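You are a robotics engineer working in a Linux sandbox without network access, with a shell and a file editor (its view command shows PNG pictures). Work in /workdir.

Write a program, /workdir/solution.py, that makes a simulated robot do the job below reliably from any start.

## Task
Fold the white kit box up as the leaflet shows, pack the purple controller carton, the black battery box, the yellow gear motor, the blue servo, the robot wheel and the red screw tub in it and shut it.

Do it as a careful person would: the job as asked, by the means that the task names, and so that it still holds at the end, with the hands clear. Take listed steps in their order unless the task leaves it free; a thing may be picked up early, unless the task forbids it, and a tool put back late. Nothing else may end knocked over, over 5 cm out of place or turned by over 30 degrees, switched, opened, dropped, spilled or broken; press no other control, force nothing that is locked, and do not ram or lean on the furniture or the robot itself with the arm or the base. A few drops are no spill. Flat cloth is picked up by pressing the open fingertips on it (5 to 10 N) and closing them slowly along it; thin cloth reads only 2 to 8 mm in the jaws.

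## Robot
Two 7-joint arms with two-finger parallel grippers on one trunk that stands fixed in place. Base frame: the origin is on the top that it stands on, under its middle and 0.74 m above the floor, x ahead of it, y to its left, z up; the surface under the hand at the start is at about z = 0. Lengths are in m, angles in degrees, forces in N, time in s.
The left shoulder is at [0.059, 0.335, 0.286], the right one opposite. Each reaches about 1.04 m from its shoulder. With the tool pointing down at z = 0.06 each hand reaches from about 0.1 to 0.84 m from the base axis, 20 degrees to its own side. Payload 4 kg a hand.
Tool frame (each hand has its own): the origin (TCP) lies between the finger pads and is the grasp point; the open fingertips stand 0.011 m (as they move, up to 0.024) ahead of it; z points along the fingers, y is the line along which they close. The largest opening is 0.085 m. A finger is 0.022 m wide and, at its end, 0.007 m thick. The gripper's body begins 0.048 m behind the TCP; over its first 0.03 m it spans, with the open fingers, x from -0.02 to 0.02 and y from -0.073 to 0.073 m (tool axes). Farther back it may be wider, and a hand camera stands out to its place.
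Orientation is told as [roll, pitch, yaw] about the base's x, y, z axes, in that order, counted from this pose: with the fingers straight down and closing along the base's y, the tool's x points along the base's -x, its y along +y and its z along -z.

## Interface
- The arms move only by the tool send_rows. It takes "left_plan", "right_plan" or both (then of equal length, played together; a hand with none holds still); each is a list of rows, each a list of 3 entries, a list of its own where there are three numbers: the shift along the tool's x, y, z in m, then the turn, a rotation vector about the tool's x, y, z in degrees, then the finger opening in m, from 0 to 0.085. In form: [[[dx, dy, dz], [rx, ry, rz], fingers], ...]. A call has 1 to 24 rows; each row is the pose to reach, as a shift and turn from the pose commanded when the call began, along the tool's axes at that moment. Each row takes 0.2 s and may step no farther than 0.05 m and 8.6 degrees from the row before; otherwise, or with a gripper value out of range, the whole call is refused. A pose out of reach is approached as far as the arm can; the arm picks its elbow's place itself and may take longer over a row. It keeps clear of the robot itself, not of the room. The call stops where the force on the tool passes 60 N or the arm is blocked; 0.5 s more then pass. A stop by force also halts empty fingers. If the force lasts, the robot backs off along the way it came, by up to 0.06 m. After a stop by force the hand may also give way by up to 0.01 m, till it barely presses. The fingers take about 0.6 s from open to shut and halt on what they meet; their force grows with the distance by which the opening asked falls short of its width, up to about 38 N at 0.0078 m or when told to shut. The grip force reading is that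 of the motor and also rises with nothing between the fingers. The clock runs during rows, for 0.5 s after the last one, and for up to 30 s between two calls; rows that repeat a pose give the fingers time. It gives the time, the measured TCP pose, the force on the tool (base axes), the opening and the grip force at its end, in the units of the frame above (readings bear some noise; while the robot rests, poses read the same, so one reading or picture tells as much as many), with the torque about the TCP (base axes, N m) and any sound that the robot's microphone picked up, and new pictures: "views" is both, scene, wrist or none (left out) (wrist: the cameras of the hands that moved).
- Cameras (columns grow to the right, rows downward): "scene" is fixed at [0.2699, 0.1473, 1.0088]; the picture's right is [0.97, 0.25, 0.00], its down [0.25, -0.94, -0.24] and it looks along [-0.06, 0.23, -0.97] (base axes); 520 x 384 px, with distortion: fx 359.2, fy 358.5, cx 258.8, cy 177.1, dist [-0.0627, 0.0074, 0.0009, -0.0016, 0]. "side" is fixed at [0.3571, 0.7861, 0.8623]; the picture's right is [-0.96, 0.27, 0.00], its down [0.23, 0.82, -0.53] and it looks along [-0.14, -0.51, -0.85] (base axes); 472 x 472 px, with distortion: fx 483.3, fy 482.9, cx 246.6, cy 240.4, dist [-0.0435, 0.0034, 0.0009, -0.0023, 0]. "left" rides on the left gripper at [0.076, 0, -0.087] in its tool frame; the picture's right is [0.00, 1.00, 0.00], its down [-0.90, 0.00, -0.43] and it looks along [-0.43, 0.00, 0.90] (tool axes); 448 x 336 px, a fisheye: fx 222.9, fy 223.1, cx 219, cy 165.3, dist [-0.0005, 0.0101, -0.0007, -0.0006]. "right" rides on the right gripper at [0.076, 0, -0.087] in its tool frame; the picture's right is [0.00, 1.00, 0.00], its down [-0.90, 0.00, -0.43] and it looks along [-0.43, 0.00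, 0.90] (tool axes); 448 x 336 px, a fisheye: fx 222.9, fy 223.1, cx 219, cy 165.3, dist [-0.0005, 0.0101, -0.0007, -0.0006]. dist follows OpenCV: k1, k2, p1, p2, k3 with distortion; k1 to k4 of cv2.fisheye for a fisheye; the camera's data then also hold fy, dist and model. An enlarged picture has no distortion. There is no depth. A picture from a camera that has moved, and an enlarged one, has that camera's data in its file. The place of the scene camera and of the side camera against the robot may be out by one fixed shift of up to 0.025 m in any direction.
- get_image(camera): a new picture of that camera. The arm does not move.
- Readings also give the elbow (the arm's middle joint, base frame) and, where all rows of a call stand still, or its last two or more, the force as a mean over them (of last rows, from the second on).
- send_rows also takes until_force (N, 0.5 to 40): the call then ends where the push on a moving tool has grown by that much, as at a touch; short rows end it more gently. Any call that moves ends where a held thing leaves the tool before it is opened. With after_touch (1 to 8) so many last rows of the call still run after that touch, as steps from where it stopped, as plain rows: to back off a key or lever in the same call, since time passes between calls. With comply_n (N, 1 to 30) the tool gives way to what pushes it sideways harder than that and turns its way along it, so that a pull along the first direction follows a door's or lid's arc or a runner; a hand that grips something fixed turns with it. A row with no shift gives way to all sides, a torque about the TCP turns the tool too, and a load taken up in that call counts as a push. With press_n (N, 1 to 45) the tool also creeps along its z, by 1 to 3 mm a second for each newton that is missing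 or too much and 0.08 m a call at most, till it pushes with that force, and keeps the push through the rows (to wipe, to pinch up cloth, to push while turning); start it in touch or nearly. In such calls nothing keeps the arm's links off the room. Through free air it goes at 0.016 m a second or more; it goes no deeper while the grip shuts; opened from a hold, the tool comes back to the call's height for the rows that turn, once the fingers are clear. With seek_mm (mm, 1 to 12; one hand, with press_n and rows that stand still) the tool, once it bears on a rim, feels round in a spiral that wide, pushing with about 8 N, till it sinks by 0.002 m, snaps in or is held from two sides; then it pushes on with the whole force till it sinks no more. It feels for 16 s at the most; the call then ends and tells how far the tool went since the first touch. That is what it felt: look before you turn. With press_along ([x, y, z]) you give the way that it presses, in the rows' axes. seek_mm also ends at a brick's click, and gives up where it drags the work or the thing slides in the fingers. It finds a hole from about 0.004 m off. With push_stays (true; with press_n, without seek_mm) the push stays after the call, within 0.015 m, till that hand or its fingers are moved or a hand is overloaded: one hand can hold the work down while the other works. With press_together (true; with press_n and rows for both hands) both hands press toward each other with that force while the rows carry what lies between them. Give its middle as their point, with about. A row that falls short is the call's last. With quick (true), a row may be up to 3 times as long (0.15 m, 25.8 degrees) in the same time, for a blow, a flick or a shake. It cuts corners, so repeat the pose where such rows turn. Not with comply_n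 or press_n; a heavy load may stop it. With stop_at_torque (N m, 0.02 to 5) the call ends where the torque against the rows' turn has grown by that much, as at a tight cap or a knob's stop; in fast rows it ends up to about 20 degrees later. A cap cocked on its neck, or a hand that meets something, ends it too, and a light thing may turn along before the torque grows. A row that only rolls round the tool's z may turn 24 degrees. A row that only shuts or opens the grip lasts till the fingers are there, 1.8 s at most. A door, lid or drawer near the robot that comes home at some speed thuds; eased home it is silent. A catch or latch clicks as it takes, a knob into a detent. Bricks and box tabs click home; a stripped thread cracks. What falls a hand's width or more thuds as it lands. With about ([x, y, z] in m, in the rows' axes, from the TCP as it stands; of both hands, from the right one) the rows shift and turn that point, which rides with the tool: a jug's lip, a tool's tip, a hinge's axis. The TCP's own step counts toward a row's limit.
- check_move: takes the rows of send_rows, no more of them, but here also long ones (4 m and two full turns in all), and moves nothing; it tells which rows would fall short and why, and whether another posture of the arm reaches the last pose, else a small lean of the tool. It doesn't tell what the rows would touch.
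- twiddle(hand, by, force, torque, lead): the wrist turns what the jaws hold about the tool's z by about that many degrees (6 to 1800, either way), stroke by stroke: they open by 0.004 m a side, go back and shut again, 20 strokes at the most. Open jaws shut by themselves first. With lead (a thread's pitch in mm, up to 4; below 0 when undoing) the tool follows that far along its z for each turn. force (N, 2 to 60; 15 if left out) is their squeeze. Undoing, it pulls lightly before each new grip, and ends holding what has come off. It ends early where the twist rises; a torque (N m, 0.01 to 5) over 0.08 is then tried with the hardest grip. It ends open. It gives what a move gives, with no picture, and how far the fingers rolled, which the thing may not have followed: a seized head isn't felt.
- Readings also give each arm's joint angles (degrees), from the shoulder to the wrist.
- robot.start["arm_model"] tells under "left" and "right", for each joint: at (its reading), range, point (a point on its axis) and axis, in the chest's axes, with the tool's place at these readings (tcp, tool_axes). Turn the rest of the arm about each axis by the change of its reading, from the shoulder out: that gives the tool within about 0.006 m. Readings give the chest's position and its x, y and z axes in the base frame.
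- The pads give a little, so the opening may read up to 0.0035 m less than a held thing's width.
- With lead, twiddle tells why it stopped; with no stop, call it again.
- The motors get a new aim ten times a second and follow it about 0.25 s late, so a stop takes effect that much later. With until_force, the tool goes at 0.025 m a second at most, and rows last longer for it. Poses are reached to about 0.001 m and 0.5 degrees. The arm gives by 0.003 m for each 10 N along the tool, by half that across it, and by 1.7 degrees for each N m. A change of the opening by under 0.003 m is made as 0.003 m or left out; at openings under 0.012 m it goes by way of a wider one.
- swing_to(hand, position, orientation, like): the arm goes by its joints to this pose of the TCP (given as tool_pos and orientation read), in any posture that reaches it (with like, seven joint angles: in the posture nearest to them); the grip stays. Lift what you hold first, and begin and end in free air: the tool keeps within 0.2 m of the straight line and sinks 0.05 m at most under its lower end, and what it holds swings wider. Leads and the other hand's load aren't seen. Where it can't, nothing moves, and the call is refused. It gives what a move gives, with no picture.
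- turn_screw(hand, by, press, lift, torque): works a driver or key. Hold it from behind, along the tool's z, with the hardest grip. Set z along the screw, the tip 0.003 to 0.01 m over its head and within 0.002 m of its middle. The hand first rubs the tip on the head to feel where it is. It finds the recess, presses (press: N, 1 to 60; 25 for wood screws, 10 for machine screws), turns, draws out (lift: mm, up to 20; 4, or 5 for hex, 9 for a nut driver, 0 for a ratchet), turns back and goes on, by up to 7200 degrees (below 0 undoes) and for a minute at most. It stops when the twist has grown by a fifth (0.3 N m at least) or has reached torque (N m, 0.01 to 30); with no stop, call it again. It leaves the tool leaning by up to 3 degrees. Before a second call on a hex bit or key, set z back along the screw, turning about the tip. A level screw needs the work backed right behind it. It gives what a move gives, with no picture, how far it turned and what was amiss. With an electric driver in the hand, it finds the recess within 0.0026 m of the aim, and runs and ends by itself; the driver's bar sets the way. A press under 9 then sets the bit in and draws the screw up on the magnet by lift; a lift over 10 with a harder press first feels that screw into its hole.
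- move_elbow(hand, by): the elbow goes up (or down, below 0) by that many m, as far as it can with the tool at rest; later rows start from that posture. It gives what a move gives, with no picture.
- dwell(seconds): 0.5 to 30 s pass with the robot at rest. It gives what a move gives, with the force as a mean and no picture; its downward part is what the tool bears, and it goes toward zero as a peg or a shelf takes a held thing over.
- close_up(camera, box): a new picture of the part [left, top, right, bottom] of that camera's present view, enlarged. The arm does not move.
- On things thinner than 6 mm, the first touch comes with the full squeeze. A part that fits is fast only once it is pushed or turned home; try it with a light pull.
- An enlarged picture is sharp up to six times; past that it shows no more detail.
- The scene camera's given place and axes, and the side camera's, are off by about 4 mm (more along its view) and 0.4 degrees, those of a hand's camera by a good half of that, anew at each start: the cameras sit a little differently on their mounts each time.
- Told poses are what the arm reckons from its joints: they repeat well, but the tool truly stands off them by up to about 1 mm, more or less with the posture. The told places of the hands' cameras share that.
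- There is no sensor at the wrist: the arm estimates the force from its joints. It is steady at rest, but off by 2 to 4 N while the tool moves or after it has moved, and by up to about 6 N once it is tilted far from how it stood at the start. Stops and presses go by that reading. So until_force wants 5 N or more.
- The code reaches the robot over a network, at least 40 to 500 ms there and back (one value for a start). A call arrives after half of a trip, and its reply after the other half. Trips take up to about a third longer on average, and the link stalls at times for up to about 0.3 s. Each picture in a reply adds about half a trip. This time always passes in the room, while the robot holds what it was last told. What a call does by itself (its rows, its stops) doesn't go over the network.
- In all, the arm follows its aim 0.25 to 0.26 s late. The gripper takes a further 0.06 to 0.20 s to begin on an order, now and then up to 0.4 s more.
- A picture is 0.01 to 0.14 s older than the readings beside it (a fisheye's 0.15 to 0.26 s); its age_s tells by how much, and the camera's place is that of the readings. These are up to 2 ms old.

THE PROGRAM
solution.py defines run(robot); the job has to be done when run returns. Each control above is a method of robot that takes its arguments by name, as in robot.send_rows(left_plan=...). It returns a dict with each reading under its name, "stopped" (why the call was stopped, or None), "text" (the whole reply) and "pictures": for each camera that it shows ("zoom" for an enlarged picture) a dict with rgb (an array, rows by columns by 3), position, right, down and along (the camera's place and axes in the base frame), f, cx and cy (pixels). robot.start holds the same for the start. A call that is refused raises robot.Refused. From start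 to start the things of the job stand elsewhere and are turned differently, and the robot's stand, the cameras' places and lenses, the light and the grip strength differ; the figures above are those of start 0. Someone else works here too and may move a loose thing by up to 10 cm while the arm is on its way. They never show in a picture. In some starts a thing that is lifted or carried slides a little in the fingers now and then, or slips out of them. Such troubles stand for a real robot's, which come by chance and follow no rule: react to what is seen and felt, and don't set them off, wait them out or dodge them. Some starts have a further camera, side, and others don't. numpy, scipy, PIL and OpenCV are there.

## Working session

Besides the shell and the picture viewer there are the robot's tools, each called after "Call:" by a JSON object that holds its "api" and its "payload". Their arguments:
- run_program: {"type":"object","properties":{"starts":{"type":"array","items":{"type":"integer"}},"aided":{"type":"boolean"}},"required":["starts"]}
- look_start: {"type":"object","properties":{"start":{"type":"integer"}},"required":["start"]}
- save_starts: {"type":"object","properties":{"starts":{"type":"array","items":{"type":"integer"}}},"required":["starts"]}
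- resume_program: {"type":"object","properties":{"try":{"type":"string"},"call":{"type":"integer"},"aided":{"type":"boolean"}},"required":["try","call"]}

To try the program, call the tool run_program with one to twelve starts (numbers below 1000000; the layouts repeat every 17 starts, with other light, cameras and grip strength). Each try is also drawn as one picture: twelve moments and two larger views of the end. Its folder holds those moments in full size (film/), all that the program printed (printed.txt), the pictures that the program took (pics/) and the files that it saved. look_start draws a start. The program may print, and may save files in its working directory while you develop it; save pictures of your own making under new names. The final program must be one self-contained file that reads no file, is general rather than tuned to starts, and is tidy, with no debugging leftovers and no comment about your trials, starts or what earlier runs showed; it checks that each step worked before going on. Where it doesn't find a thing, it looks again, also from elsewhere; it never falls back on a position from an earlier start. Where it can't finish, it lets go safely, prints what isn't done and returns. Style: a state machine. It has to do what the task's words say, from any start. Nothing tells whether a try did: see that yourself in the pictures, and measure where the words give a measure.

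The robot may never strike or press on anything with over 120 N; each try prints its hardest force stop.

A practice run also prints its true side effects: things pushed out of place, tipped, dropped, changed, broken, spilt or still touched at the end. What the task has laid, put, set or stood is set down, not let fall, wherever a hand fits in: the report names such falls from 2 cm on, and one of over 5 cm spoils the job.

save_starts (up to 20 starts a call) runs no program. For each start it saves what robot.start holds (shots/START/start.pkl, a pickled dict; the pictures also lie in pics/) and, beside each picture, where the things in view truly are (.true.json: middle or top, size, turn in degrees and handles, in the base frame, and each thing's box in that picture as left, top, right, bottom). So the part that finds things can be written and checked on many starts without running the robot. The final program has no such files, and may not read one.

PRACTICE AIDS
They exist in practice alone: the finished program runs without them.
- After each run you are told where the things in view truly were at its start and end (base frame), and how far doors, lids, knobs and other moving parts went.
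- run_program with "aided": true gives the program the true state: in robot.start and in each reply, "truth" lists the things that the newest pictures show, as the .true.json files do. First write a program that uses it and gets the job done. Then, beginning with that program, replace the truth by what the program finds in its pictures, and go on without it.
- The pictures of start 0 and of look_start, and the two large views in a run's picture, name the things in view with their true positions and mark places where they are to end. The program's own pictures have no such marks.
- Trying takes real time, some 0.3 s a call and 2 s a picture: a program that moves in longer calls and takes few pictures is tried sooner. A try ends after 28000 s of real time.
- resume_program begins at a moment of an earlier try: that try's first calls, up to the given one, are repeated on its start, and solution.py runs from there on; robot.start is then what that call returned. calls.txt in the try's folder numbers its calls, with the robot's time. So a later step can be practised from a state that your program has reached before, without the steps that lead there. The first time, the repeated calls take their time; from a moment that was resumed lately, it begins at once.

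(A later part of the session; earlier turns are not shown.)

```bash
cd /workdir; ls; wc -l src/*.py dev*.py; cat mk.sh L.sh C.sh
```

```text
C.sh
L.sh
base.py
dev.py
devmodel.py
devroom.py
e1.py
e10.py
e11.py
e12.py
e13.py
e14.py
e15.py
e16.py
e17.py
e2.py
e2b.py
e3.py
e4.py
e5.py
e6.py
e7.py
e8.py
e9.py
geo0.py
ld.py
lib.py
mk.sh
mos.py
o1.txt
o2.txt
pics
runs
sheet.py
shots
solution.py
src
start0
t1.py
t2.py
t3.py
t4.py
t5.py
top.py
v
  194 src/10_geometry.py
  376 src/20_planner.py
  265 src/30_strokes.py
   94 src/35_placing.py
  160 src/40_motion.py
   89 dev.py
    2 devmodel.py
   20 devroom.py
 1200 total
#!/bin/bash
cd /workdir; cat src/[1-4]*.py devmodel.py devroom.py dev.py "$@" > solution.py; python3 -c "import ast;ast.parse(open('solution.py').read())"
#!/bin/bash
n=${1:-$(ls runs | tail -1 | cut -c1-3)}
for d in runs/${n}_*; do echo "# $d"; cat $d/log.txt 2>/dev/null | sed 's/ \[\]$//' | cut -c1-${W:-160}; done
#!/bin/bash
# ./C.sh run t0 t1 : calls between two times
awk -v a=$2 -v b=$3 '$2>=a && $2<=b {printf "%s:%s:%s ", $1,$2,substr($4,1,4)} END {print ""}' runs/$1*/calls.txt
```

```bash
cd /workdir; cat src/10_geometry.py src/20_planner.py
```

```text
import collections
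import copy
import itertools
import re

import cv2
import numpy as np
from scipy import ndimage, optimize
from scipy.spatial.transform import Rotation

# ---------------------------------------------------------------- geometry

X, Y, Z = np.eye(3)
TOOL_DOWN = np.diag([-1.0, 1.0, -1.0])
HANDS = ("left", "right")
OTHER = {"left": "right", "right": "left"}


class Trouble(Exception):
    """A step did not work out."""


def vec(*values):
    return np.array(values, float)


def unit(v):
    return v / np.maximum(np.linalg.norm(v, axis=-1, keepdims=True), 1e-12)


def dot(a, b):
    return np.sum(a * b, -1)


def turn(axis, degrees):
    return Rotation.from_rotvec(unit(np.asarray(axis, float)) * np.radians(degrees)).as_matrix()


def wrap(degrees, period=360.0):
    return (degrees + period / 2) % period - period / 2


def polar(radius, degrees):
    return radius * np.cos(np.radians(degrees)), radius * np.sin(np.radians(degrees))


class Frame:
    """A rigid placement: origin and axes (columns) in the parent's frame."""

    def __init__(self, origin=(0, 0, 0), axes=np.eye(3)):
        self.origin, self.axes = np.array(origin, float), np.array(axes, float)

    @classmethod
    def on_table(cls, x, y, yaw):
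        return cls((x, y, 0), turn(Z, yaw))

    @property
    def yaw(self):
        return np.degrees(np.arctan2(self.axes[1, 0], self.axes[0, 0]))

    def __call__(self, points):
        return np.asarray(points, float) @ self.axes.T + self.origin

    def local(self, points):
        return (np.asarray(points, float) - self.origin) @ self.axes

    def __matmul__(self, other):
        return Frame(self(other.origin), self.axes @ other.axes)

    def moved(self, dx, dy, dyaw=0.0):
        return self @ Frame.on_table(dx, dy, dyaw)


class Block:
    """An obstacle: a box between two corners of a frame."""

    def __init__(self, frame, low, high):
        low, high = np.minimum(low, high), np.maximum(low, high)
        self.frame, self.half = Frame(frame((low + high) / 2), frame.axes), (high - low) / 2

    def distance(self, points):
        d = np.abs(self.frame.local(points)) - self.half
        out = np.maximum(d, 0)
        return np.sqrt(np.einsum("...i,...i", out, out)) + np.minimum(d.max(-1), 0)


class Post:
    """An obstacle: an upright cylinder."""

    def __init__(self, x, y, radius, foot, top):
        self.x, self.y, self.radius, self.foot, self.top = x, y, radius, foot, top

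    def distance(self, points):
        a = np.hypot(points[..., 0] - self.x, points[..., 1] - self.y) - self.radius
        b = np.maximum(points[..., 2] - self.top, self.foot - points[..., 2])
        return np.hypot(np.maximum(a, 0), np.maximum(b, 0)) + np.minimum(np.maximum(a, b), 0)


def clearance(obstacles, points, radii=0.0):
    """The least distance of spheres (last but one axis) from the obstacles."""
    least = np.full(points.shape[:-2], 1.0)
    for obstacle in obstacles:
        least = np.minimum(least, (obstacle.distance(points) - radii).min(-1))
    return least


# ---------------------------------------------------------------- the blank
# Box frame: origin under the middle of the floor, x to the box's right, y towards the lid.

CARD = 0.0016
HALF_X, HALF_Y, HEIGHT = 0.101, 0.0745, 0.054


class Panel:
    """A piece of the blank: its parent, a point of its crease, the way it lies from there, its outline (mm)."""

    def __init__(self, parent, crease, outward, outline):
        self.parent = parent
        self.outline = np.c_[np.array(outline, float) / 1000, np.full(len(outline), CARD / 2)]
        self.outward = vec(*outward, 0)
        self.crease = vec(crease[0] / 1000, crease[1] / 1000, CARD / 2)
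        self.length = ((self.outline - self.crease) @ self.outward).max()
        self.hinge = Frame(self.crease * (1, 1, 0), np.c_[self.outward, np.cross(Z, self.outward), Z])

    def bend(self, degrees):
        axes = turn(np.cross(self.outward, Z), degrees)
        return Frame(self.crease - axes @ self.crease, axes)


def mirrored(half):
    return half + [(-x, y) for x, y in reversed(half)]


def blank_panels():
    panels = {
        "floor": Panel(None, (0, 0), (1, 0), mirrored([(101, -74.8), (101, 74.3)])),
        "front wall": Panel("floor", (0, -74.8), (0, -1), mirrored([(102, -74.8), (102, -127.8)])),
        "wall top": Panel("front wall", (0, -127.8), (0, -1), mirrored([(99, -127.8), (99, -132.6)])),
        "inner wall": Panel("wall top", (0, -132.6), (0, -1), mirrored(
            [(99, -132.6), (96, -184.7), (74, -184.7), (72, -186.7), (41, -186.7), (39, -184.7)])),
        "back wall": Panel("floor", (0, 74.3), (0, 1), mirrored([(101.7, 74.3), (101.7, 127.7)])),
        "lid": Panel("back wall", (0, 127.7), (0, 1), mirrored([(97.3, 127.7), (97.3, 269.7)])),
        "tuck flap": Panel("lid", (0, 269.7), (0, 1), mirrored([(93.3, 269.7), (81.6, 315)])),
    }
    side = [(101, -72.5), (154.2, -72.5), (154.2, 72.5), (101, 72.5)]
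    ear = [(103.4, 72.2), (152.6, 72.2), (152.6, 112.8), (142.8, 132.4), (103.4, 132.4)]
    wing = [(97.3, 134.3), (107.3, 136.8), (116.8, 143.2), (125, 153), (134.2, 167.3), (143.2, 184.8),
            (143.2, 248), (97.3, 266.3)]
    for name, s in (("left", -1), ("right", 1)):
        panels[name + " side"] = Panel("floor", (s * 101, 0), (s, 0), [(s * x, y) for x, y in side])
        for end, e in (("front", -1), ("back", 1)):
            panels[f"{name} {end} ear"] = Panel(name + " side", (s * 128, e * 72.2), (0, e),
                                                [(s * x, e * y) for x, y in ear])
        panels[name + " wing"] = Panel("lid", (s * 97.3, 216.5), (s, 0), [(s * x, y) for x, y in wing])
    return panels


PANELS = blank_panels()


def panel_frames(box, folds):
    """Where each panel is, for the box's frame and its creases' angles."""
    frames = {None: box}
    for name, panel in PANELS.items():
        frames[name] = frames[panel.parent] @ panel.bend(folds.get(name, 0.0))
    return frames


def standing_blocks(box, folds, but=(), lowest=0.01):
    """The panels that are off the table, as obstacles."""
    frames = panel_frames(box, folds)
    return [Block(frames[name], panel.outline.min(0) - CARD / 2, panel.outline.max(0) + CARD / 2)
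            for name, panel in PANELS.items()
            if name not in but and frames[name](panel.outline)[:, 2].max() > lowest]


def dense_outline(outline, step):
    ends = np.roll(outline, -1, 0)
    counts = np.ceil(np.linalg.norm(ends - outline, axis=1) / step).astype(int)
    return np.concatenate([np.linspace(a, b, n, endpoint=False) for a, b, n in zip(outline, ends, counts)])


RIMS = {name: dense_outline(panel.outline, 0.02) for name, panel in PANELS.items()}


def carried_by(name, creases):
    return name is not None and (name in creases or carried_by(PANELS[name].parent, creases))


def rim_points(box, folds, moved_by=("floor",)):
    frames = panel_frames(box, folds)
    return np.concatenate([frames[name](rim) for name, rim in RIMS.items() if carried_by(name, moved_by)])


# ---------------------------------------------------------------- arms and their planning

UPPER_ARM, FOREARM, WRIST_TO_TCP = 0.4208, 0.3143, 0.3095
ARM_FOOT = {"left": (0.06, 0.33), "right": (0.06, -0.33)}
SHOULDER_Z = 0.286
JOINT_LIMITS = np.radians([175, 126, 175, 145, 175, 117, 175])
JOINT_GIVE, TOOL_GIVE = vec(1.1, 1.2, 0.75, 0.9, 0, 0, 0) / 1000, 0.00027
FINGER_HALF_WIDTH, FINGER_THICKNESS, WIDEST = 0.011, 0.007, 0.085
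FAST, EASY, SLOW, CREEP = 0.04, 0.012, 0.005, 0.003
POLE = [Post(0, 0, 0.047, 0, 0.085), Post(-0.008, 0, 0.02, 0, 1.2),
        Block(Frame(), vec(-0.115, -0.035, 0.07), vec(0.055, 0.03, 0.115))]
ARM_BASE = {hand: [Post(x, y, 0.049, 0, 0.2), Post(x, y, 0.068, 0.2, 0.335)] for hand, (x, y) in ARM_FOOT.items()}
STAND = POLE + ARM_BASE["left"] + ARM_BASE["right"]

# The hand and wrist as spheres in the tool's frame: x, y, z, radius.
HAND_BODY = np.array([
    (0, 0, -0.088, 0.036), (0, 0, -0.12, 0.041), (0, 0, -0.155, 0.042), (0, 0, -0.195, 0.042),
    (0, 0, -0.235, 0.043), (0, 0, -0.272, 0.046), (0, 0, -WRIST_TO_TCP, 0.056), (0.082, 0, -0.095, 0.024),
    (0.062, -0.028, -0.15, 0.023), (0.062, 0.028, -0.15, 0.023), (-0.046, 0, -0.108, 0.024)])
TIPS = 4
UPPER_STEPS, FORE_STEPS = np.linspace(0.25, 1, 6), np.linspace(0.18, 0.84, 5)
LIMB_RADII = np.r_[np.full(5, 0.052), 0.066, np.full(5, 0.048)]
HAND_RADII = np.r_[np.repeat([0.009, 0.011, 0.014, 0.019, 0.017], 2), HAND_BODY[:, 3]]
ARM_RADII = np.r_[HAND_RADII, LIMB_RADII]


def tip_ahead(width):
    """How far the fingertips stand ahead of the TCP at this opening."""
    sine = (width / 2 - 0.0057) / 0.0575
    return 0.011 + 0.0575 * (np.sqrt(1 - sine * sine) - 0.7654)


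def hand_spheres(position, axes, width):
    """Centres of the hand's spheres; the first TIPS of them are the fingertips."""
    width = np.asarray(width, float)
    half, tip, opening = width / 2, tip_ahead(width), width / WIDEST
    finger = [(half + 0.002, tip - 0.009), (half + 0.004, tip - 0.024), (half + 0.013, tip - 0.042),
              (half * 0.6 + 0.024, tip - 0.062), (0.049 + 0.007 * opening, -0.064 - 0.02 * opening)]
    local = np.stack([np.stack([0 * y, s * y, z], -1) for y, z in finger for s in (-1, 1)], -2)
    body = np.broadcast_to(HAND_BODY[:, :3], width.shape + (len(HAND_BODY), 3))
    return np.concatenate([local, body], -2) @ np.swapaxes(axes, -1, -2) + position[..., None, :]


def limb_spheres(shoulder, elbow, wrist):
    upper = shoulder + UPPER_STEPS[:, None] * (elbow - shoulder)[..., None, :]
    fore = elbow[..., None, :] + FORE_STEPS[:, None] * (wrist - elbow)[..., None, :]
    return np.concatenate([upper, fore], -2)


def gap_between(spheres, others, other_radii):
    """The least distance of each arm posture (spheres) from a cloud of other spheres."""
    a, b = spheres.reshape(-1, 3).astype(np.float32), others.reshape(-1, 3).astype(np.float32)
    squares = (a * a).sum(1)[:, None] + (b * b).sum(1) - 2 * a @ b.T
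    reach = np.resize(other_radii, len(b)).astype(np.float32)
    nearest = (np.sqrt(np.maximum(squares, 0)) - reach).min(1)
    return (nearest.reshape(spheres.shape[:-1]) - ARM_RADII).min(-1)


def signed_angle(a, b, axis):
    return np.arctan2(dot(np.cross(a, b), axis), dot(a, b))


class Arm:
    """Kinematics of one arm."""

    def __init__(self, hand, start):
        model, chest = start["arm_model"][hand], np.array(start["chest position"])
        self.hand, self.shoulder = hand, vec(*ARM_FOOT[hand], SHOULDER_Z)
        self.zero, self.points = np.radians(model["at"]), np.array(model["point"]) + chest
        self.pivots, self.tcp = unit(np.array(model["axis"])), np.array(model["tcp"]) + chest
        self.tool = Rotation.from_matrix(np.array(model["tool_axes"]).T).as_matrix()
        twist = -np.sign(self.pivots[0, 2])
        self.signs = vec(twist, 1, twist, 1, twist, 1, twist)

    def forward(self, joints):
        """TCP, tool axes and each joint's point and axis for rows of joint angles."""
        count = len(joints)
        axes, shift, points, pivots = np.tile(np.eye(3), (count, 1, 1)), np.zeros((count, 3)), [], []
        for point, pivot, angles in zip(self.points, self.pivots, (joints - self.zero).T):
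            points.append(axes @ point + shift)
            pivots.append(axes @ pivot)
            axes = axes @ Rotation.from_rotvec(angles[:, None] * pivot).as_matrix()
            shift = points[-1] - axes @ point
        return axes @ self.tcp + shift, axes @ self.tool, np.stack(points, 1), np.stack(pivots, 1)

    def give(self, joints):
        """How far the tool yields for each newton (3 by 3) in this posture."""
        tcp, _, points, pivots = (a[0] for a in self.forward(joints[None]))
        levers = np.cross(pivots, tcp - points).T
        return (levers * JOINT_GIVE) @ levers.T + TOOL_GIVE * np.eye(3)

    def spheres(self, joints, width):
        position, axes, points, _ = self.forward(joints)
        return np.concatenate([hand_spheres(position, axes, np.full(len(joints), width)),
                               limb_spheres(self.shoulder, points[:, 3], points[:, 5])], -2)

    def inverse(self, position, axes, swivel):
        """Near joint angles, the limbs' spheres and the room left in the joints (as a length)."""
        wrist = position - axes[..., 2] * WRIST_TO_TCP
        span = np.linalg.norm(wrist - self.shoulder, axis=-1, keepdims=True)
        line, reach = unit(wrist - self.shoulder), np.clip(span, 0.15, UPPER_ARM + FOREARM - 1e-3)
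        side = unit(np.cross(Z, line))
        out = np.cos(swivel)[..., None] * np.cross(line, side) + np.sin(swivel)[..., None] * side
        along = (UPPER_ARM ** 2 - FOREARM ** 2 + reach ** 2) / (2 * reach)
        elbow = self.shoulder + along * line + np.sqrt(np.maximum(UPPER_ARM ** 2 - along ** 2, 0)) * out
        upper, fore, tool = unit(elbow - self.shoulder), unit(wrist - elbow), axes[..., 2]
        pivot4 = unit(np.cross(upper, fore))
        pivot2, pivot6 = unit(np.cross(Z, upper)), unit(np.cross(fore, tool))
        pivot2 = pivot2 * np.where(dot(pivot2, pivot4) < -0.3, -1, 1)[..., None]
        pivot6 = pivot6 * np.where(dot(pivot6, pivot4) < -0.3, -1, 1)[..., None]
        joints = self.signs * np.stack([
            np.arctan2(pivot2[..., 0], pivot2[..., 1]), signed_angle(Z, upper, pivot2),
            signed_angle(pivot2, pivot4, upper), signed_angle(upper, fore, pivot4),
            signed_angle(pivot4, pivot6, fore), signed_angle(fore, tool, pivot6),
            signed_angle(pivot6, -axes[..., 1], tool)], -1)
        room = ((JOINT_LIMITS - np.abs(joints)) * (0.1, 0.1, 0.1, 0.2, 0.1, 0.15, 0.09)).min(-1)
        room = np.minimum(room, UPPER_ARM + FOREARM - 0.008 - span[..., 0])
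        room = np.minimum(room, 0.1 * np.abs(joints[..., 5]))
        return joints, limb_spheres(self.shoulder, elbow, wrist), room

    def refine(self, joints, position, axes):
        """The joint angles next to these that reach the pose exactly."""
        for _ in range(8):
            tcp, tool, points, pivots = (a[0] for a in self.forward(joints[None]))
            error = np.r_[position - tcp, 0.3 * Rotation.from_matrix(axes @ tool.T).as_rotvec()]
            jacobian = np.r_[np.cross(pivots, tcp - points).T, 0.3 * pivots.T]
            joints = joints + jacobian.T @ np.linalg.solve(jacobian @ jacobian.T + 2e-4 * np.eye(6), error)
        return joints


class Stroke:
    """A way for the fingertips with the tool's axes kept: rows of x, y, z, opening, pace (m a row) and,
    where it bears down, the force."""

    def __init__(self, rows, axes, price=0.0, **note):
        self.rows = np.array([(*row, 0.0)[:6] for row in rows], float)
        self.axes, self.price, self.note = axes, price, note

    def placed(self, frame):
        return Stroke(np.c_[frame(self.rows[:, :3]), self.rows[:, 3:]], frame.axes @ self.axes, self.price, **self.note)

    @property
    def positions(self):
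        return self.rows[:, :3] - tip_ahead(self.rows[:, 3:4]) * self.axes[:, 2]

    def poses(self, first=0, last=None):
        return [Pose(p, self.axes, *row[3:]) for p, row in zip(self.positions, self.rows)][first:last]

    def key_rows(self, apart=0.03):
        """The rows that stand for the whole way."""
        marks, keys = self.rows[:, :4], {0, len(self.rows) - 1}
        while True:
            distance = np.linalg.norm(marks[:, None] - marks[sorted(keys)], axis=-1).min(1)
            if distance.max() < apart:
                return sorted(keys)
            keys.add(int(distance.argmax()))


Pose = collections.namedtuple("Pose", "position axes width pace load", defaults=[FAST, 0.0])


class Options:
    """Strokes of one kind in the frame of the work, stacked for trying them all at once."""

    def __init__(self, strokes):
        keys = strokes[0].key_rows()
        self.strokes = strokes
        self.positions = np.array([stroke.positions[keys] for stroke in strokes])
        self.axes = np.array([[stroke.axes] * len(keys) for stroke in strokes])
        self.prices = np.array([stroke.price for stroke in strokes])
        self.spheres = hand_spheres(self.positions, self.axes, [stroke.rows[keys, 3] for stroke in strokes])
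        self.room = (self.spheres[..., TIPS + 2:, 2] - HAND_RADII[TIPS + 2:]).min((1, 2)) + 0.012

    def avoiding(self, obstacles, first_sphere=0, allowance=0.016):
        """Take obstacles into account that keep their place in the frame of the work."""
        gap = clearance(obstacles, self.spheres[..., first_sphere:, :], HAND_RADII[first_sphere:])
        self.room = np.minimum(self.room, gap.min(1) + allowance)
        return self

    def thinned(self, count):
        """A few of the options that differ most from each other."""
        good = np.flatnonzero(self.room > LEAST_ROOM)
        marks = self.spheres[good, -1][:, [0, 16, 17]].reshape(len(good), 9)
        chosen, distance = [], 1.0 - self.prices[good]
        while len(chosen) < min(count, len(good)):
            chosen.append(np.argmax(distance - 4 * self.prices[good]))
            distance = np.minimum(distance, np.linalg.norm(marks - marks[chosen[-1]], axis=1))
        few, index = copy.copy(self), good[chosen]
        few.strokes = [self.strokes[i] for i in index]
        for name in ("positions", "axes", "prices", "spheres", "room"):
            setattr(few, name, getattr(self, name)[index])
        return few

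    def carried(self, frames):
        """The options in the base frame, with their last pose taken along through frames and lifted off there."""
        moving = copy.copy(self)
        parts = [(frames[0], slice(None))] + [(frame, slice(-1, None)) for frame in frames[1:]] + [(frames[-1], slice(1))]
        moving.positions = np.concatenate([frame(self.positions[:, part]) for frame, part in parts], 1)
        moving.axes = np.concatenate([frame.axes @ self.axes[:, part] for frame, part in parts], 1)
        moving.spheres = np.concatenate([frame(self.spheres[:, part]) for frame, part in parts], 1)
        return moving


class Choice:
    """A stroke (in the frame of the work) as one arm can follow it."""

    def __init__(self, hand, stroke, joints, spheres, room, price):
        self.hand, self.stroke, self.joints, self.spheres = hand, stroke, joints, spheres
        self.room, self.price = room, price


ENOUGH_ROOM, LEAST_ROOM = 0.03, 0.008
SWIVELS = np.radians([0, -18, 18, -38, 38])


def merit(room, price):
    return np.minimum(room, ENOUGH_ROOM) - price


class Planner:
    """Chooses hands, leans and elbows that keep clear of the room and of each other."""

    def __init__(self, start):
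        self.arms = {hand: Arm(hand, start) for hand in HANDS}
        self.things = {}
        self.random = np.random.default_rng(0)

    def without(self, *names):
        """The same planner, blind to things that are to be touched."""
        other = copy.copy(self)
        other.things = {name: thing for name, thing in self.things.items() if name not in names}
        return other

    @property
    def room(self):
        return list(self.things.values())

    def survey(self, hand, options, frame, joints_now=None):
        """All that one arm can do of the options: index, joints, spheres, room and price, the best first."""
        index = np.flatnonzero(options.room > LEAST_ROOM)
        hands = frame(options.spheres[index])
        room = np.minimum(options.room[index], clearance(self.room + STAND, hands, HAND_RADII).min(1, initial=1))
        keep = room > LEAST_ROOM
        count = len(SWIVELS)
        index, hands, room = (np.repeat(a[keep], count, 0) for a in (index, hands, room))
        swivel = np.tile(SWIVELS, len(index) // count)
        joints, limbs, slack = self.arms[hand].inverse(
            frame(options.positions[index]), frame.axes @ options.axes[index], swivel[:, None])
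        jumps = np.abs(np.diff(joints, axis=1)).max((1, 2), initial=0)
        room = np.minimum(room, np.minimum(slack.min(1, initial=1), 0.1 * (1.0 - jumps)))
        keep = room > LEAST_ROOM
        index, hands, room, swivel, joints, limbs = (a[keep] for a in (index, hands, room, swivel, joints, limbs))
        room = np.minimum(room, clearance(self.room + POLE + ARM_BASE[OTHER[hand]], limbs, LIMB_RADII).min(1, initial=1))
        price = options.prices[index] + 0.004 * np.abs(swivel)
        if joints_now is not None:
            price = price + 0.002 * np.abs(joints[:, 0] - joints_now[hand]).max(-1, initial=0)
        order = np.argsort(-merit(room, price))
        order = order[room[order] > LEAST_ROOM]
        return index[order], joints[order], np.concatenate([hands, limbs], -2)[order], room[order], price[order]

    @staticmethod
    def pick(hand, options, survey, i):
        index, joints, spheres, room, price = survey
        return Choice(hand, options.strokes[index[i]], joints[i], spheres[i], room[i], price[i])

    def alone(self, options, frame, joints_now=None, hands=HANDS):
        """The best way for a single hand, or None."""
        surveys = {hand: self.survey(hand, options, frame, joints_now) for hand in hands}
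        found = [self.pick(hand, options, s, 0) for hand, s in surveys.items() if len(s[0])]
        return max(found, key=lambda c: merit(c.room, c.price), default=None)

    def together(self, work, hold, frame, joints_now=None, tries=10):
        """The best working and holding hand for a step: (merit, worker, holder), or None."""
        best = None
        for hand in HANDS:
            workers = self.survey(hand, work, frame, joints_now)
            if not len(workers[0]):
                continue
            holders = self.survey(OTHER[hand], hold, frame, joints_now)
            if not len(holders[0]):
                continue
            holders = tuple(a[self.spread(holders[2][:, -1], 25 * tries, 0.02)] for a in holders)
            for i in self.spread(workers[2][:, -1], tries, 0.07):
                if best and merit(workers[3][i], workers[4][i]) < best[0]:
                    break
                room = np.minimum(np.minimum(holders[3], workers[3][i]),
                                  gap_between(holders[2][:, -1], workers[2][i], ARM_RADII) - 0.008)
                price = holders[4] + workers[4][i]
                merits = np.where(room > LEAST_ROOM, merit(room, price), -1)
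                j = np.argmax(merits)
                if merits[j] > (best[0] if best else -1):
                    best = (merits[j], self.pick(hand, work, workers, i), self.pick(OTHER[hand], hold, holders, j))
        return best

    @staticmethod
    def spread(spheres, most, apart):
        """The first postures of a list that differ clearly in fingertip, wrist, camera or elbow."""
        marks = spheres[:, [0, 16, 17, len(HAND_RADII) + 5]] * np.array([1, 1, 0.6, 0.5])[:, None]
        free, chosen = np.ones(len(marks), bool), []
        while free.any() and len(chosen) < most:
            chosen.append(np.argmax(free))
            free &= np.linalg.norm(marks - marks[chosen[-1]], axis=-1).max(-1) > apart
        return np.array(chosen)

    def gaps(self, hand, joints, width, obstacles, other):
        spheres = self.arms[hand].spheres(joints, width)
        gap = np.minimum(clearance(self.room + POLE + ARM_BASE[OTHER[hand]] + obstacles, spheres, ARM_RADII),
                         gap_between(spheres, other, ARM_RADII) - 0.008)
        gap = np.minimum(gap, clearance(ARM_BASE[hand], spheres[:, :len(HAND_RADII)], HAND_RADII))
        return np.minimum(gap, (spheres[..., 2] - ARM_RADII).min(-1) - 0.02), spheres[:, 0]

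    def rests(self, hand, joints_now, obstacles, keep_off=None):
        """Raised postures that are out of the way, the handiest first."""
        now = joints_now[hand]
        joints = np.radians([(j1, j2, 0, j4, 0, min(180 - j2 - j4, 100), 0) for j1 in range(-160, 161, 16)
                             for j2, j4 in ((-15, 100), (5, 85), (20, 70))]) + now * np.eye(7)[6]
        other = self.arms[OTHER[hand]].spheres(joints_now[OTHER[hand]][None], WIDEST)
        other = other if keep_off is None else np.r_[other, keep_off]
        gap = self.gaps(hand, joints, WIDEST, obstacles, other)[0]
        order = np.argsort(np.abs(joints - now).max(1) - 6 * np.minimum(gap, 0.14))
        return [joints[i] for i in order if gap[i] > 0.04][::2]

    def route(self, hand, start, goal, width, obstacles, other, effort):
        """Postures to swing through from start to goal, or None."""
        arm = self.arms[hand]

        def clear(a, b):
            steps = np.linspace(0, 1, int(np.abs(b - a).max() / 0.05) + 3)[:, None]
            gap, tips = self.gaps(hand, a + steps * (b - a), width, obstacles, other)
            stray = np.linalg.norm(tips - tips[0] - steps * (tips[-1] - tips[0]), axis=1).max()
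            sink = min(tips[0, 2], tips[-1, 2]) - tips[:, 2].min()
            return gap.min() > min(0.022, gap[0] - 0.003, gap[-1] - 0.003) and stray < 0.17 and sink < 0.035

        if clear(start, goal):
            return [goal]
        if self.gaps(hand, goal[None], width, [], other)[0] < 0:
            return None
        for count in (60, 200, 400)[:effort]:
            blend = self.random.uniform(-0.1, 1.1, (count, 1)) + self.random.normal(0, 0.25, (count, 7))
            nodes = start + blend * (goal - start) + self.random.normal(0, 0.3 + count / 1500, (count, 7))
            nodes[:, [1, 3]] -= 0.15
            nodes = nodes[(np.abs(nodes) < JOINT_LIMITS - 0.12).all(1) & (nodes[:, 3] > 0.3)]
            nodes = nodes[(self.gaps(hand, nodes, width, obstacles, other)[0] > 0.04)
                          & (arm.forward(nodes)[0][:, 2] < 0.62)]
            nodes = np.r_[[start, goal], nodes]
            lengths = np.abs(nodes[:, None] - nodes).max(-1) + 0.3
            known = set()
            for _ in range(6 * count):
                chain = shortest_chain(lengths)
                if chain is None:
                    break
                for a, b in zip(chain, chain[1:]):
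                    if (a, b) not in known and not clear(nodes[a], nodes[b]):
                        lengths[a, b] = lengths[b, a] = np.inf
                        break
                    known.add((a, b))
                else:
                    return list(nodes[chain[1:]])
        return None


def shortest_chain(lengths):
    """The shortest way from node 0 to node 1, or None."""
    reach, before = lengths[0].copy(), np.zeros(len(lengths), int)
    for _ in range(4):
        through = reach[:, None] + lengths
        better = through.min(0) < reach
        before, reach = np.where(better, through.argmin(0), before), np.minimum(reach, through.min(0))
    if np.isinf(reach[1]):
        return None
    chain = [1]
    while chain[-1]:
        chain.append(before[chain[-1]])
    return chain[::-1]
```

```bash
cd /workdir; cat src/30_strokes.py
```

```text
# ---------------------------------------------------------------- strokes, in the box's frame

HOVER = 0.10
EDGE_BITE = 0.005
HOLDING_FORCE = 24
FURTHEST = {"side": 182, "wing": 182, "flap": 132}


def tool_axes(along, x_axis):
    """Tool axes with the fingers pointing along one way and the camera's side as near as may be to another."""
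    along = unit(np.asarray(along, float))
    x_axis = unit(x_axis - along * (x_axis @ along))
    return np.c_[x_axis, np.cross(along, x_axis), along]


def corner_drop(axes):
    """How far the lowest corner of the shut fingertips lies under their middle."""
    return FINGER_HALF_WIDTH * abs(axes[2, 0]) + FINGER_THICKNESS * abs(axes[2, 1])


def lean_price(degrees, free=45.0):
    return 0.012 * (degrees / free) ** 2


def leaning_tools(leans, bearings=8, rolls=4):
    """Tool axes that lean from the upright by these angles, to all sides and with several rolls."""
    for lean in leans:
        for bearing in np.arange(bearings if lean else 1) * 360 / bearings:
            count = rolls if lean else 2 * rolls
            for roll in np.arange(count) * 360 / count:
                yield lean, turn(Z, bearing) @ turn(X, lean) @ turn(Z, roll) @ TOOL_DOWN


def holds(spots, obstacles):
    """Ways to press the card down at one of these spots (x, y, price)."""
    strokes = []
    for lean, axes in leaning_tools((0, 15, 30, 45)):
        for x, y, price in spots:
            touch = vec(x, y, CARD + corner_drop(axes))
            above = touch + unit(Z - axes[:, 2]) * HOVER
            rows = [(*above, 0, FAST), (*(touch + 0.008 * Z), 0, FAST), (*touch, 0, SLOW), (*touch, 0, 0.008, HOLDING_FORCE)]
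            strokes.append(Stroke(rows, axes, price + lean_price(lean, 80)))
    return Options(strokes).avoiding(obstacles)


def swept_blocks(folds, changes):
    """The standing panels before, during and after a fold."""
    blocks = standing_blocks(Frame(), folds)
    for change in changes:
        moving = [name for name in PANELS if carried_by(name, change)]
        blocks += standing_blocks(Frame(), {**folds, **change}, but=set(PANELS) - set(moving), lowest=0)
    return blocks


def edge_strokes(hinge, way, spots, leans=(0, -12, 12, -24, 24, -35, 35)):
    """The shut fingers' narrow side leads along a way (outward, up, pace) across a crease."""
    strokes = []
    for (along, price), lean, facing in itertools.product(spots, leans, (1, -1)):
        axes = turn(X, lean) @ tool_axes(-Z, facing * X)
        rows = [(out + FINGER_HALF_WIDTH, along, up + corner_drop(axes), 0, pace) for out, up, pace in way]
        strokes.append(Stroke(rows, axes, price + lean_price(lean), lean=lean, outward=hinge.axes[:, 0]).placed(hinge))
    return Options(strokes)


def peel_way(length, pivot):
    """Bear on a flat panel's edge, take it up along its arc and let it spring back."""
    clear, radius = pivot + length + 0.009, length - EDGE_BITE
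    arc = [(pivot + out, up, 0.007) for out, up in (polar(radius, angle) for angle in (8, 16, 30, 45, 60))]
    return [(clear, HOVER, FAST), (clear, 0.01, FAST), (clear, -0.002, SLOW), (pivot + radius, -0.0015, SLOW),
            *arc, (clear, arc[-1][1] - 0.006, EASY), (clear, 0.01, FAST)]


BITE_ROW, PEEL_ROWS = 3, 11


def flatten_strokes(name, folds):
    """Take a flat panel up and lay it over, so that it springs back to nearly upright."""
    panel, furthest = PANELS[name], FURTHEST[name.split()[-1]]
    way, radius = peel_way(panel.length, 0), panel.length - 0.014
    way.append((panel.length - 0.002, 0.003, EASY))
    for angle in np.linspace(30, furthest, 9):
        out, up = polar(radius, angle)
        way.append((out, up + 2 * CARD * max(angle - 90, 0) / 90, 0.007))
    way += way[-1:] * 4 + [(way[-1][0], 0.06, EASY), (way[-1][0], HOVER, FAST)]
    reach = {"wing": 0.02, "side": 0.03, "flap": 0.055}[name.split()[-1]]
    spots = [(along, 0.05 * abs(along)) for along in np.linspace(-reach, reach, 5)]
    moving = [other for other in PANELS if carried_by(other, [name])]
    flat = {**folds, **{other: 172 if other == name else -85 for other in moving}}
    return edge_strokes(panel.hinge, way, spots).avoiding(standing_blocks(Frame(), flat, but=[name]))


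def curl_strokes(folds):
    """Take the inner wall up and push it on till the front wall stands and the inner wall lies over the box."""
    wall, inner = PANELS["front wall"], PANELS["inner wall"]
    way = peel_way(inner.length + 0.002, wall.length + 0.0028)
    way += [(0.105, 0.004, EASY), (0.085, 0.014, SLOW), (0.07, 0.024, SLOW), (0.05, 0.044, SLOW), (0.025, 0.062, SLOW),
            (-0.007, 0.068, SLOW), (-0.028, 0.06, SLOW), (-0.02, 0.125, EASY)]
    spots = [(along, 0.05 * abs(along)) for along in (0, -0.022, 0.022)]
    moving = [other for other in PANELS if carried_by(other, ["front wall"])]
    return edge_strokes(wall.hinge, way, spots).avoiding(standing_blocks(Frame(), folds, but=moving))


def ear_strokes(side, end, folds):
    """The outer finger takes an ear round its crease, the inner one takes over and shuts it against the side.

    The push is low and rising, or the ear's tip would dig into the card under it."""
    out, ahead = (-X if side == "left" else X), (-Y if end == "front" else Y)
    corner = out * (HALF_X - CARD / 2) + ahead * 0.0722
    way = [(-0.012, 0.024, HOVER, 0.067, FAST), (-0.012, 0.024, 0.016, 0.067, 0.025), (-0.05, 0.028, 0.017, 0.06, EASY),
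           (-0.072, 0.031, 0.022, 0.06, SLOW), (-0.08, 0.022, 0.026, 0.05, SLOW), (-0.078, -0.004, 0.03, 0.04, SLOW),
           (-0.05, -0.004, 0.03, 0.012, 0.008), (-0.042, 0.005, 0.031, 0.012, SLOW), (-0.038, 0.005, 0.031, 0.066, EASY),
           (-0.036, -0.033, 0.028, 0.064, 0.007), (-0.024, -0.033, 0.026, 0.03, 0.007), (-0.012, -0.033, 0.026, 0.016, CREEP),
           (-0.004, -0.033, 0.026, 0.004, CREEP), (-0.004, -0.033, 0.026, 0.004, CREEP),
           (-0.045, -0.033, 0.026, 0.044, 0.008), (-0.045, -0.033, HOVER, 0.044, 0.02)]
    strokes = []
    for lean, tilt, facing in itertools.product((0, -15, 15, -30, 30, -42, 42), (0, -10, 10), (1, -1)):
        axes = tool_axes(-Z - ahead * np.tan(np.radians(lean)) - out * np.tan(np.radians(tilt)), facing * ahead)
        back = FINGER_HALF_WIDTH + max(0.0, -0.02 * np.tan(np.radians(lean)))
        rows = [(*(corner + out * (pad + width / 2) + ahead * (lead + back) + Z * up), width, pace)
                for pad, lead, up, width, pace in way]
        strokes.append(Stroke(rows, axes, lean_price(lean, 60) + lean_price(tilt, 18)))
    moving = [name for name in PANELS if name in (f"{side} side", f"{side} {end} ear")]
    return Options(strokes).avoiding(standing_blocks(Frame(), folds, but=moving))


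def lock_strokes(folds):
    """One finger rolls the inner wall over, the jaws shut it against the front wall and draw its tabs down."""
    way = [(0.075, 0.13, 0.014, FAST), (0.075, 0.075, 0.014, FAST), (0.03, 0.08, 0.03, SLOW), (0.0, 0.08, 0.06, SLOW),
           (-0.025, 0.075, 0.075, SLOW), (-0.038, 0.056, 0.075, SLOW), (-0.038, 0.04, 0.075, SLOW),
           (-0.034, 0.02, 0.05, SLOW), (-0.022, 0.008, 0.026, SLOW), (-0.013, 0.008, 0.014, CREEP),
           *[(-0.0045, 0.009, 0.004, CREEP)] * 3, *[(-0.0045, 0.003, 0.004, SLOW, 18)] * 2, (-0.0045, 0.002, 0.004, SLOW),
           *[(-0.0125, 0.004, 0.02, SLOW)] * 2, (-0.0125, HOVER, 0.02, 0.02)]
    strokes = []
    for along, lean, facing in itertools.product((0, -0.025, 0.025), (0, -12, 12, -24, 24, -35, 35), (1, -1)):
        axes = turn(X, lean) @ tool_axes(-Z, facing * Y)
        rows = [(pad + width / 2, along, up + corner_drop(axes), width, *rest) for pad, up, width, *rest in way]
        strokes.append(Stroke(rows, axes, lean_price(lean, 55) + 0.1 * abs(along)).placed(PANELS["front wall"].hinge))
    moving = [other for other in PANELS if carried_by(other, ["front wall"])]
    return Options(strokes).avoiding(standing_blocks(Frame(), folds, but=moving))


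def spots_on(name, xs, ys, price=0.0):
    middle = PANELS[name].outline.mean(0)
    return [(x, y, price + 0.02 * np.hypot(x - middle[0], y - middle[1])) for x in xs for y in ys]


FLOOR_SPOTS = spots_on("floor", (-0.075, -0.03, 0.03, 0.075), (-0.05, 0, 0.05))
BACK_SPOTS = spots_on("back wall", (-0.06, 0, 0.06), (0.105,), 0.004)
LID_SPOTS = spots_on("lid", (-0.075, -0.03, 0.03, 0.075), (0.15, 0.2, 0.25))

SIDES = ("left side", "right side")
EARS = ("left front ear", "right front ear", "left back ear", "right back ear")
LID_FLAPS = ("left wing", "right wing", "tuck flap")
STAGES = (SIDES, EARS, ("front wall",), ("inner wall",), LID_FLAPS)


def folded(step):
    """The creases as a fold leaves them."""
    if step == "front wall":
        return {"front wall": 45, "wall top": 28, "inner wall": 10}
    if step == "inner wall":
        return {"front wall": 90, "wall top": 80, "inner wall": 100}
    if step in SIDES:
        return {step: 86, step[:-4] + "front ear": -38, step[:-4] + "back ear": -38}
    return {step: 66 if step == "tuck flap" else 88}


class Fold:
    """What a fold asks for: the two hands' options, the room the card sweeps and the table under it."""

    def __init__(self, step, folds):
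        self.step, words = step, step.split()
        if step in EARS:
            self.work, spots = ear_strokes(*words[:2], folds), FLOOR_SPOTS + BACK_SPOTS
            changes = [{step: angle} for angle in (-45, 0, 45, 90, 135, 175)]
        elif step == "front wall":
            self.work, spots = curl_strokes(folds), FLOOR_SPOTS
            changes = [{"front wall": angle, "wall top": 50, "inner wall": 20} for angle in (0, 45, 90)]
        elif step == "inner wall":
            self.work, spots = lock_strokes(folds), FLOOR_SPOTS
            changes = [{"front wall": 90, "wall top": angle, "inner wall": angle} for angle in (20, 45, 65, 90)]
        else:
            self.work, spots = flatten_strokes(step, folds), FLOOR_SPOTS if step in SIDES else LID_SPOTS
            changes = [{step: angle} for angle in (20, 55, 90, 135, 172)]
            if step in SIDES:
                changes += [folded(step), {step: 165, words[0] + " front ear": -80, words[0] + " back ear": -80}]
        self.hold = holds(spots, swept_blocks(folds, changes))
        self.sweep = np.concatenate([rim_points(Frame(), {**folds, **change}, moved_by=change) for change in changes])
        self.rough = self.work.thinned(16), self.hold.thinned(110)


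def wall_grips(folds):
    """Ways to take hold of a standing wall."""
    walls = [(name, along) for name in SIDES if folds.get(name, 0) > 60 for along in (0, -0.04, 0.04)]
    walls += [("front wall", along) for along in (0, -0.06, 0.06) if folds.get("inner wall", 0) > 80]
    strokes = []
    for (name, along), lean, facing in itertools.product(walls, (0, -18, 18, -36, 36), (1, -1)):
        out = -0.0024 if name == "front wall" else 0.0
        rows = [(out, along, HOVER, 0.036, FAST), (out, along, 0.026, 0.036, EASY), (out, along, 0.026, 0, SLOW)]
        strokes.append(Stroke(rows, turn(X, lean) @ tool_axes(-Z, facing * Y), lean_price(lean, 70) + 0.05 * abs(along),
                              wall=name).placed(PANELS[name].hinge))
    held = {name for name, _ in walls} | {"inner wall", "wall top"}
    return Options(strokes).avoiding(standing_blocks(Frame(), folds, but=held)) if strokes else None



def on_lid(back_wall, lid, along, above=0.0):
    """The place (y, z) of a point on the lid's outer face, so far from its crease."""
    frame = panel_frames(Frame(), {"back wall": back_wall, "lid": lid})["lid"]
    return frame(PANELS["lid"].crease + vec(0, along, -CARD / 2 - above))[1:]


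def shut_strokes():
    """The rear finger's pad raises the lid and lays it over; the front finger bends the tuck flap in."""
    end = PANELS["lid"].length
    way = [(0.305, HOVER, WIDEST, FAST), (0.305, 0.012, WIDEST, 0.02), (0.272, 0.012, WIDEST, 0.008)]
    for back_wall, lid in ((5, 3), (12, 7), (22, 12), (34, 18), (46, 24), (58, 32)):
        y, z = on_lid(back_wall, lid, end)
        way.append((y - 0.001, z - 0.016 * min(1, back_wall / 22), WIDEST, 0.008))
    way += [(*on_lid(back_wall, lid, along), WIDEST, 0.008)
            for back_wall, lid, along in ((74, 36, 0.118), (86, 40, 0.112), (90, 48, 0.104), (90, 58, 0.098), (88, 67, 0.094))]
    y, z = way[-1][:2]
    way += [(y, z, 0.047, SLOW)] * 2 + [(y - 0.001, z - 0.022, 0.047, CREEP), (y - 0.001, z - 0.022, 0.075, SLOW),
                                       (y, HEIGHT + 0.002, 0.075, CREEP), (y, HOVER + 0.02, 0.075, EASY)]
    strokes = []
    for along, lean, facing in itertools.product((0, -0.035, 0.035), (0, -12, 12, -24, 24, -35, 35), (1, -1)):
        axes = turn(Y, lean) @ tool_axes(-Z, facing * X)
        rows = [(along, y - width / 2, z + corner_drop(axes), width, pace) for y, z, width, pace in way]
        strokes.append(Stroke(rows, axes, lean_price(lean) + 0.05 * abs(along)))
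    return Options(strokes)


# ---------------------------------------------------------------- the things to pack

Kind = collections.namedtuple("Kind", "length width height round slot")
KINDS = {
    "purple controller carton": Kind(0.054, 0.034, 0.018, False, (0.046, -0.027)),
    "black battery box": Kind(0.052, 0.028, 0.017, False, (0.0015, 0.034)),
    "yellow gear motor": Kind(0.052, 0.022, 0.020, False, (0.004, -0.027)),
    "blue servo": Kind(0.042, 0.034, 0.016, False, (0.047, 0.034)),
    "robot wheel": Kind(0.042, 0.042, 0.018, True, (-0.042, -0.027)),
    "red screw tub": Kind(0.037, 0.037, 0.019, True, (-0.045, 0.034)),
}
GRIP_LEANS = (0, -15, 15, -30, 30)


def item_strokes(kind, lean, turns, rows):
    """Ways down to a thing that lies along x: rows of height, opening less its width, and pace."""
    strokes = []
    for yaw in turns:
        axes = turn(Z, yaw) @ turn(Y, lean) @ TOOL_DOWN
        tip = axes[:, 2] * (1, 1, 0) * 0.007 + Z * (0.003 + corner_drop(axes))
        strokes.append(Stroke([(*(tip + Z * up), kind.width + slack, pace) for up, slack, pace in rows], axes,
                              lean_price(lean), lean=lean))
    return Options(strokes)


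def pick_strokes(kind, lean):
    rows = [(HOVER, 0.026, FAST), (0.03, 0.026, FAST), (0, 0.026, EASY), *[(0, -0.006, SLOW)] * 3, (HOVER, -0.006, 0.02)]
    return item_strokes(kind, lean, range(0, 360, 30 if kind.round else 180), rows)


def place_strokes(kind, lean):
    rows = [(HOVER, -0.006, FAST), (0.012, -0.006, 0.02), (0, -0.006, CREEP), *[(0, 0.008, SLOW)] * 2, (HOVER, 0.008, 0.02)]
    return item_strokes(kind, lean, (0, 180), rows)
```

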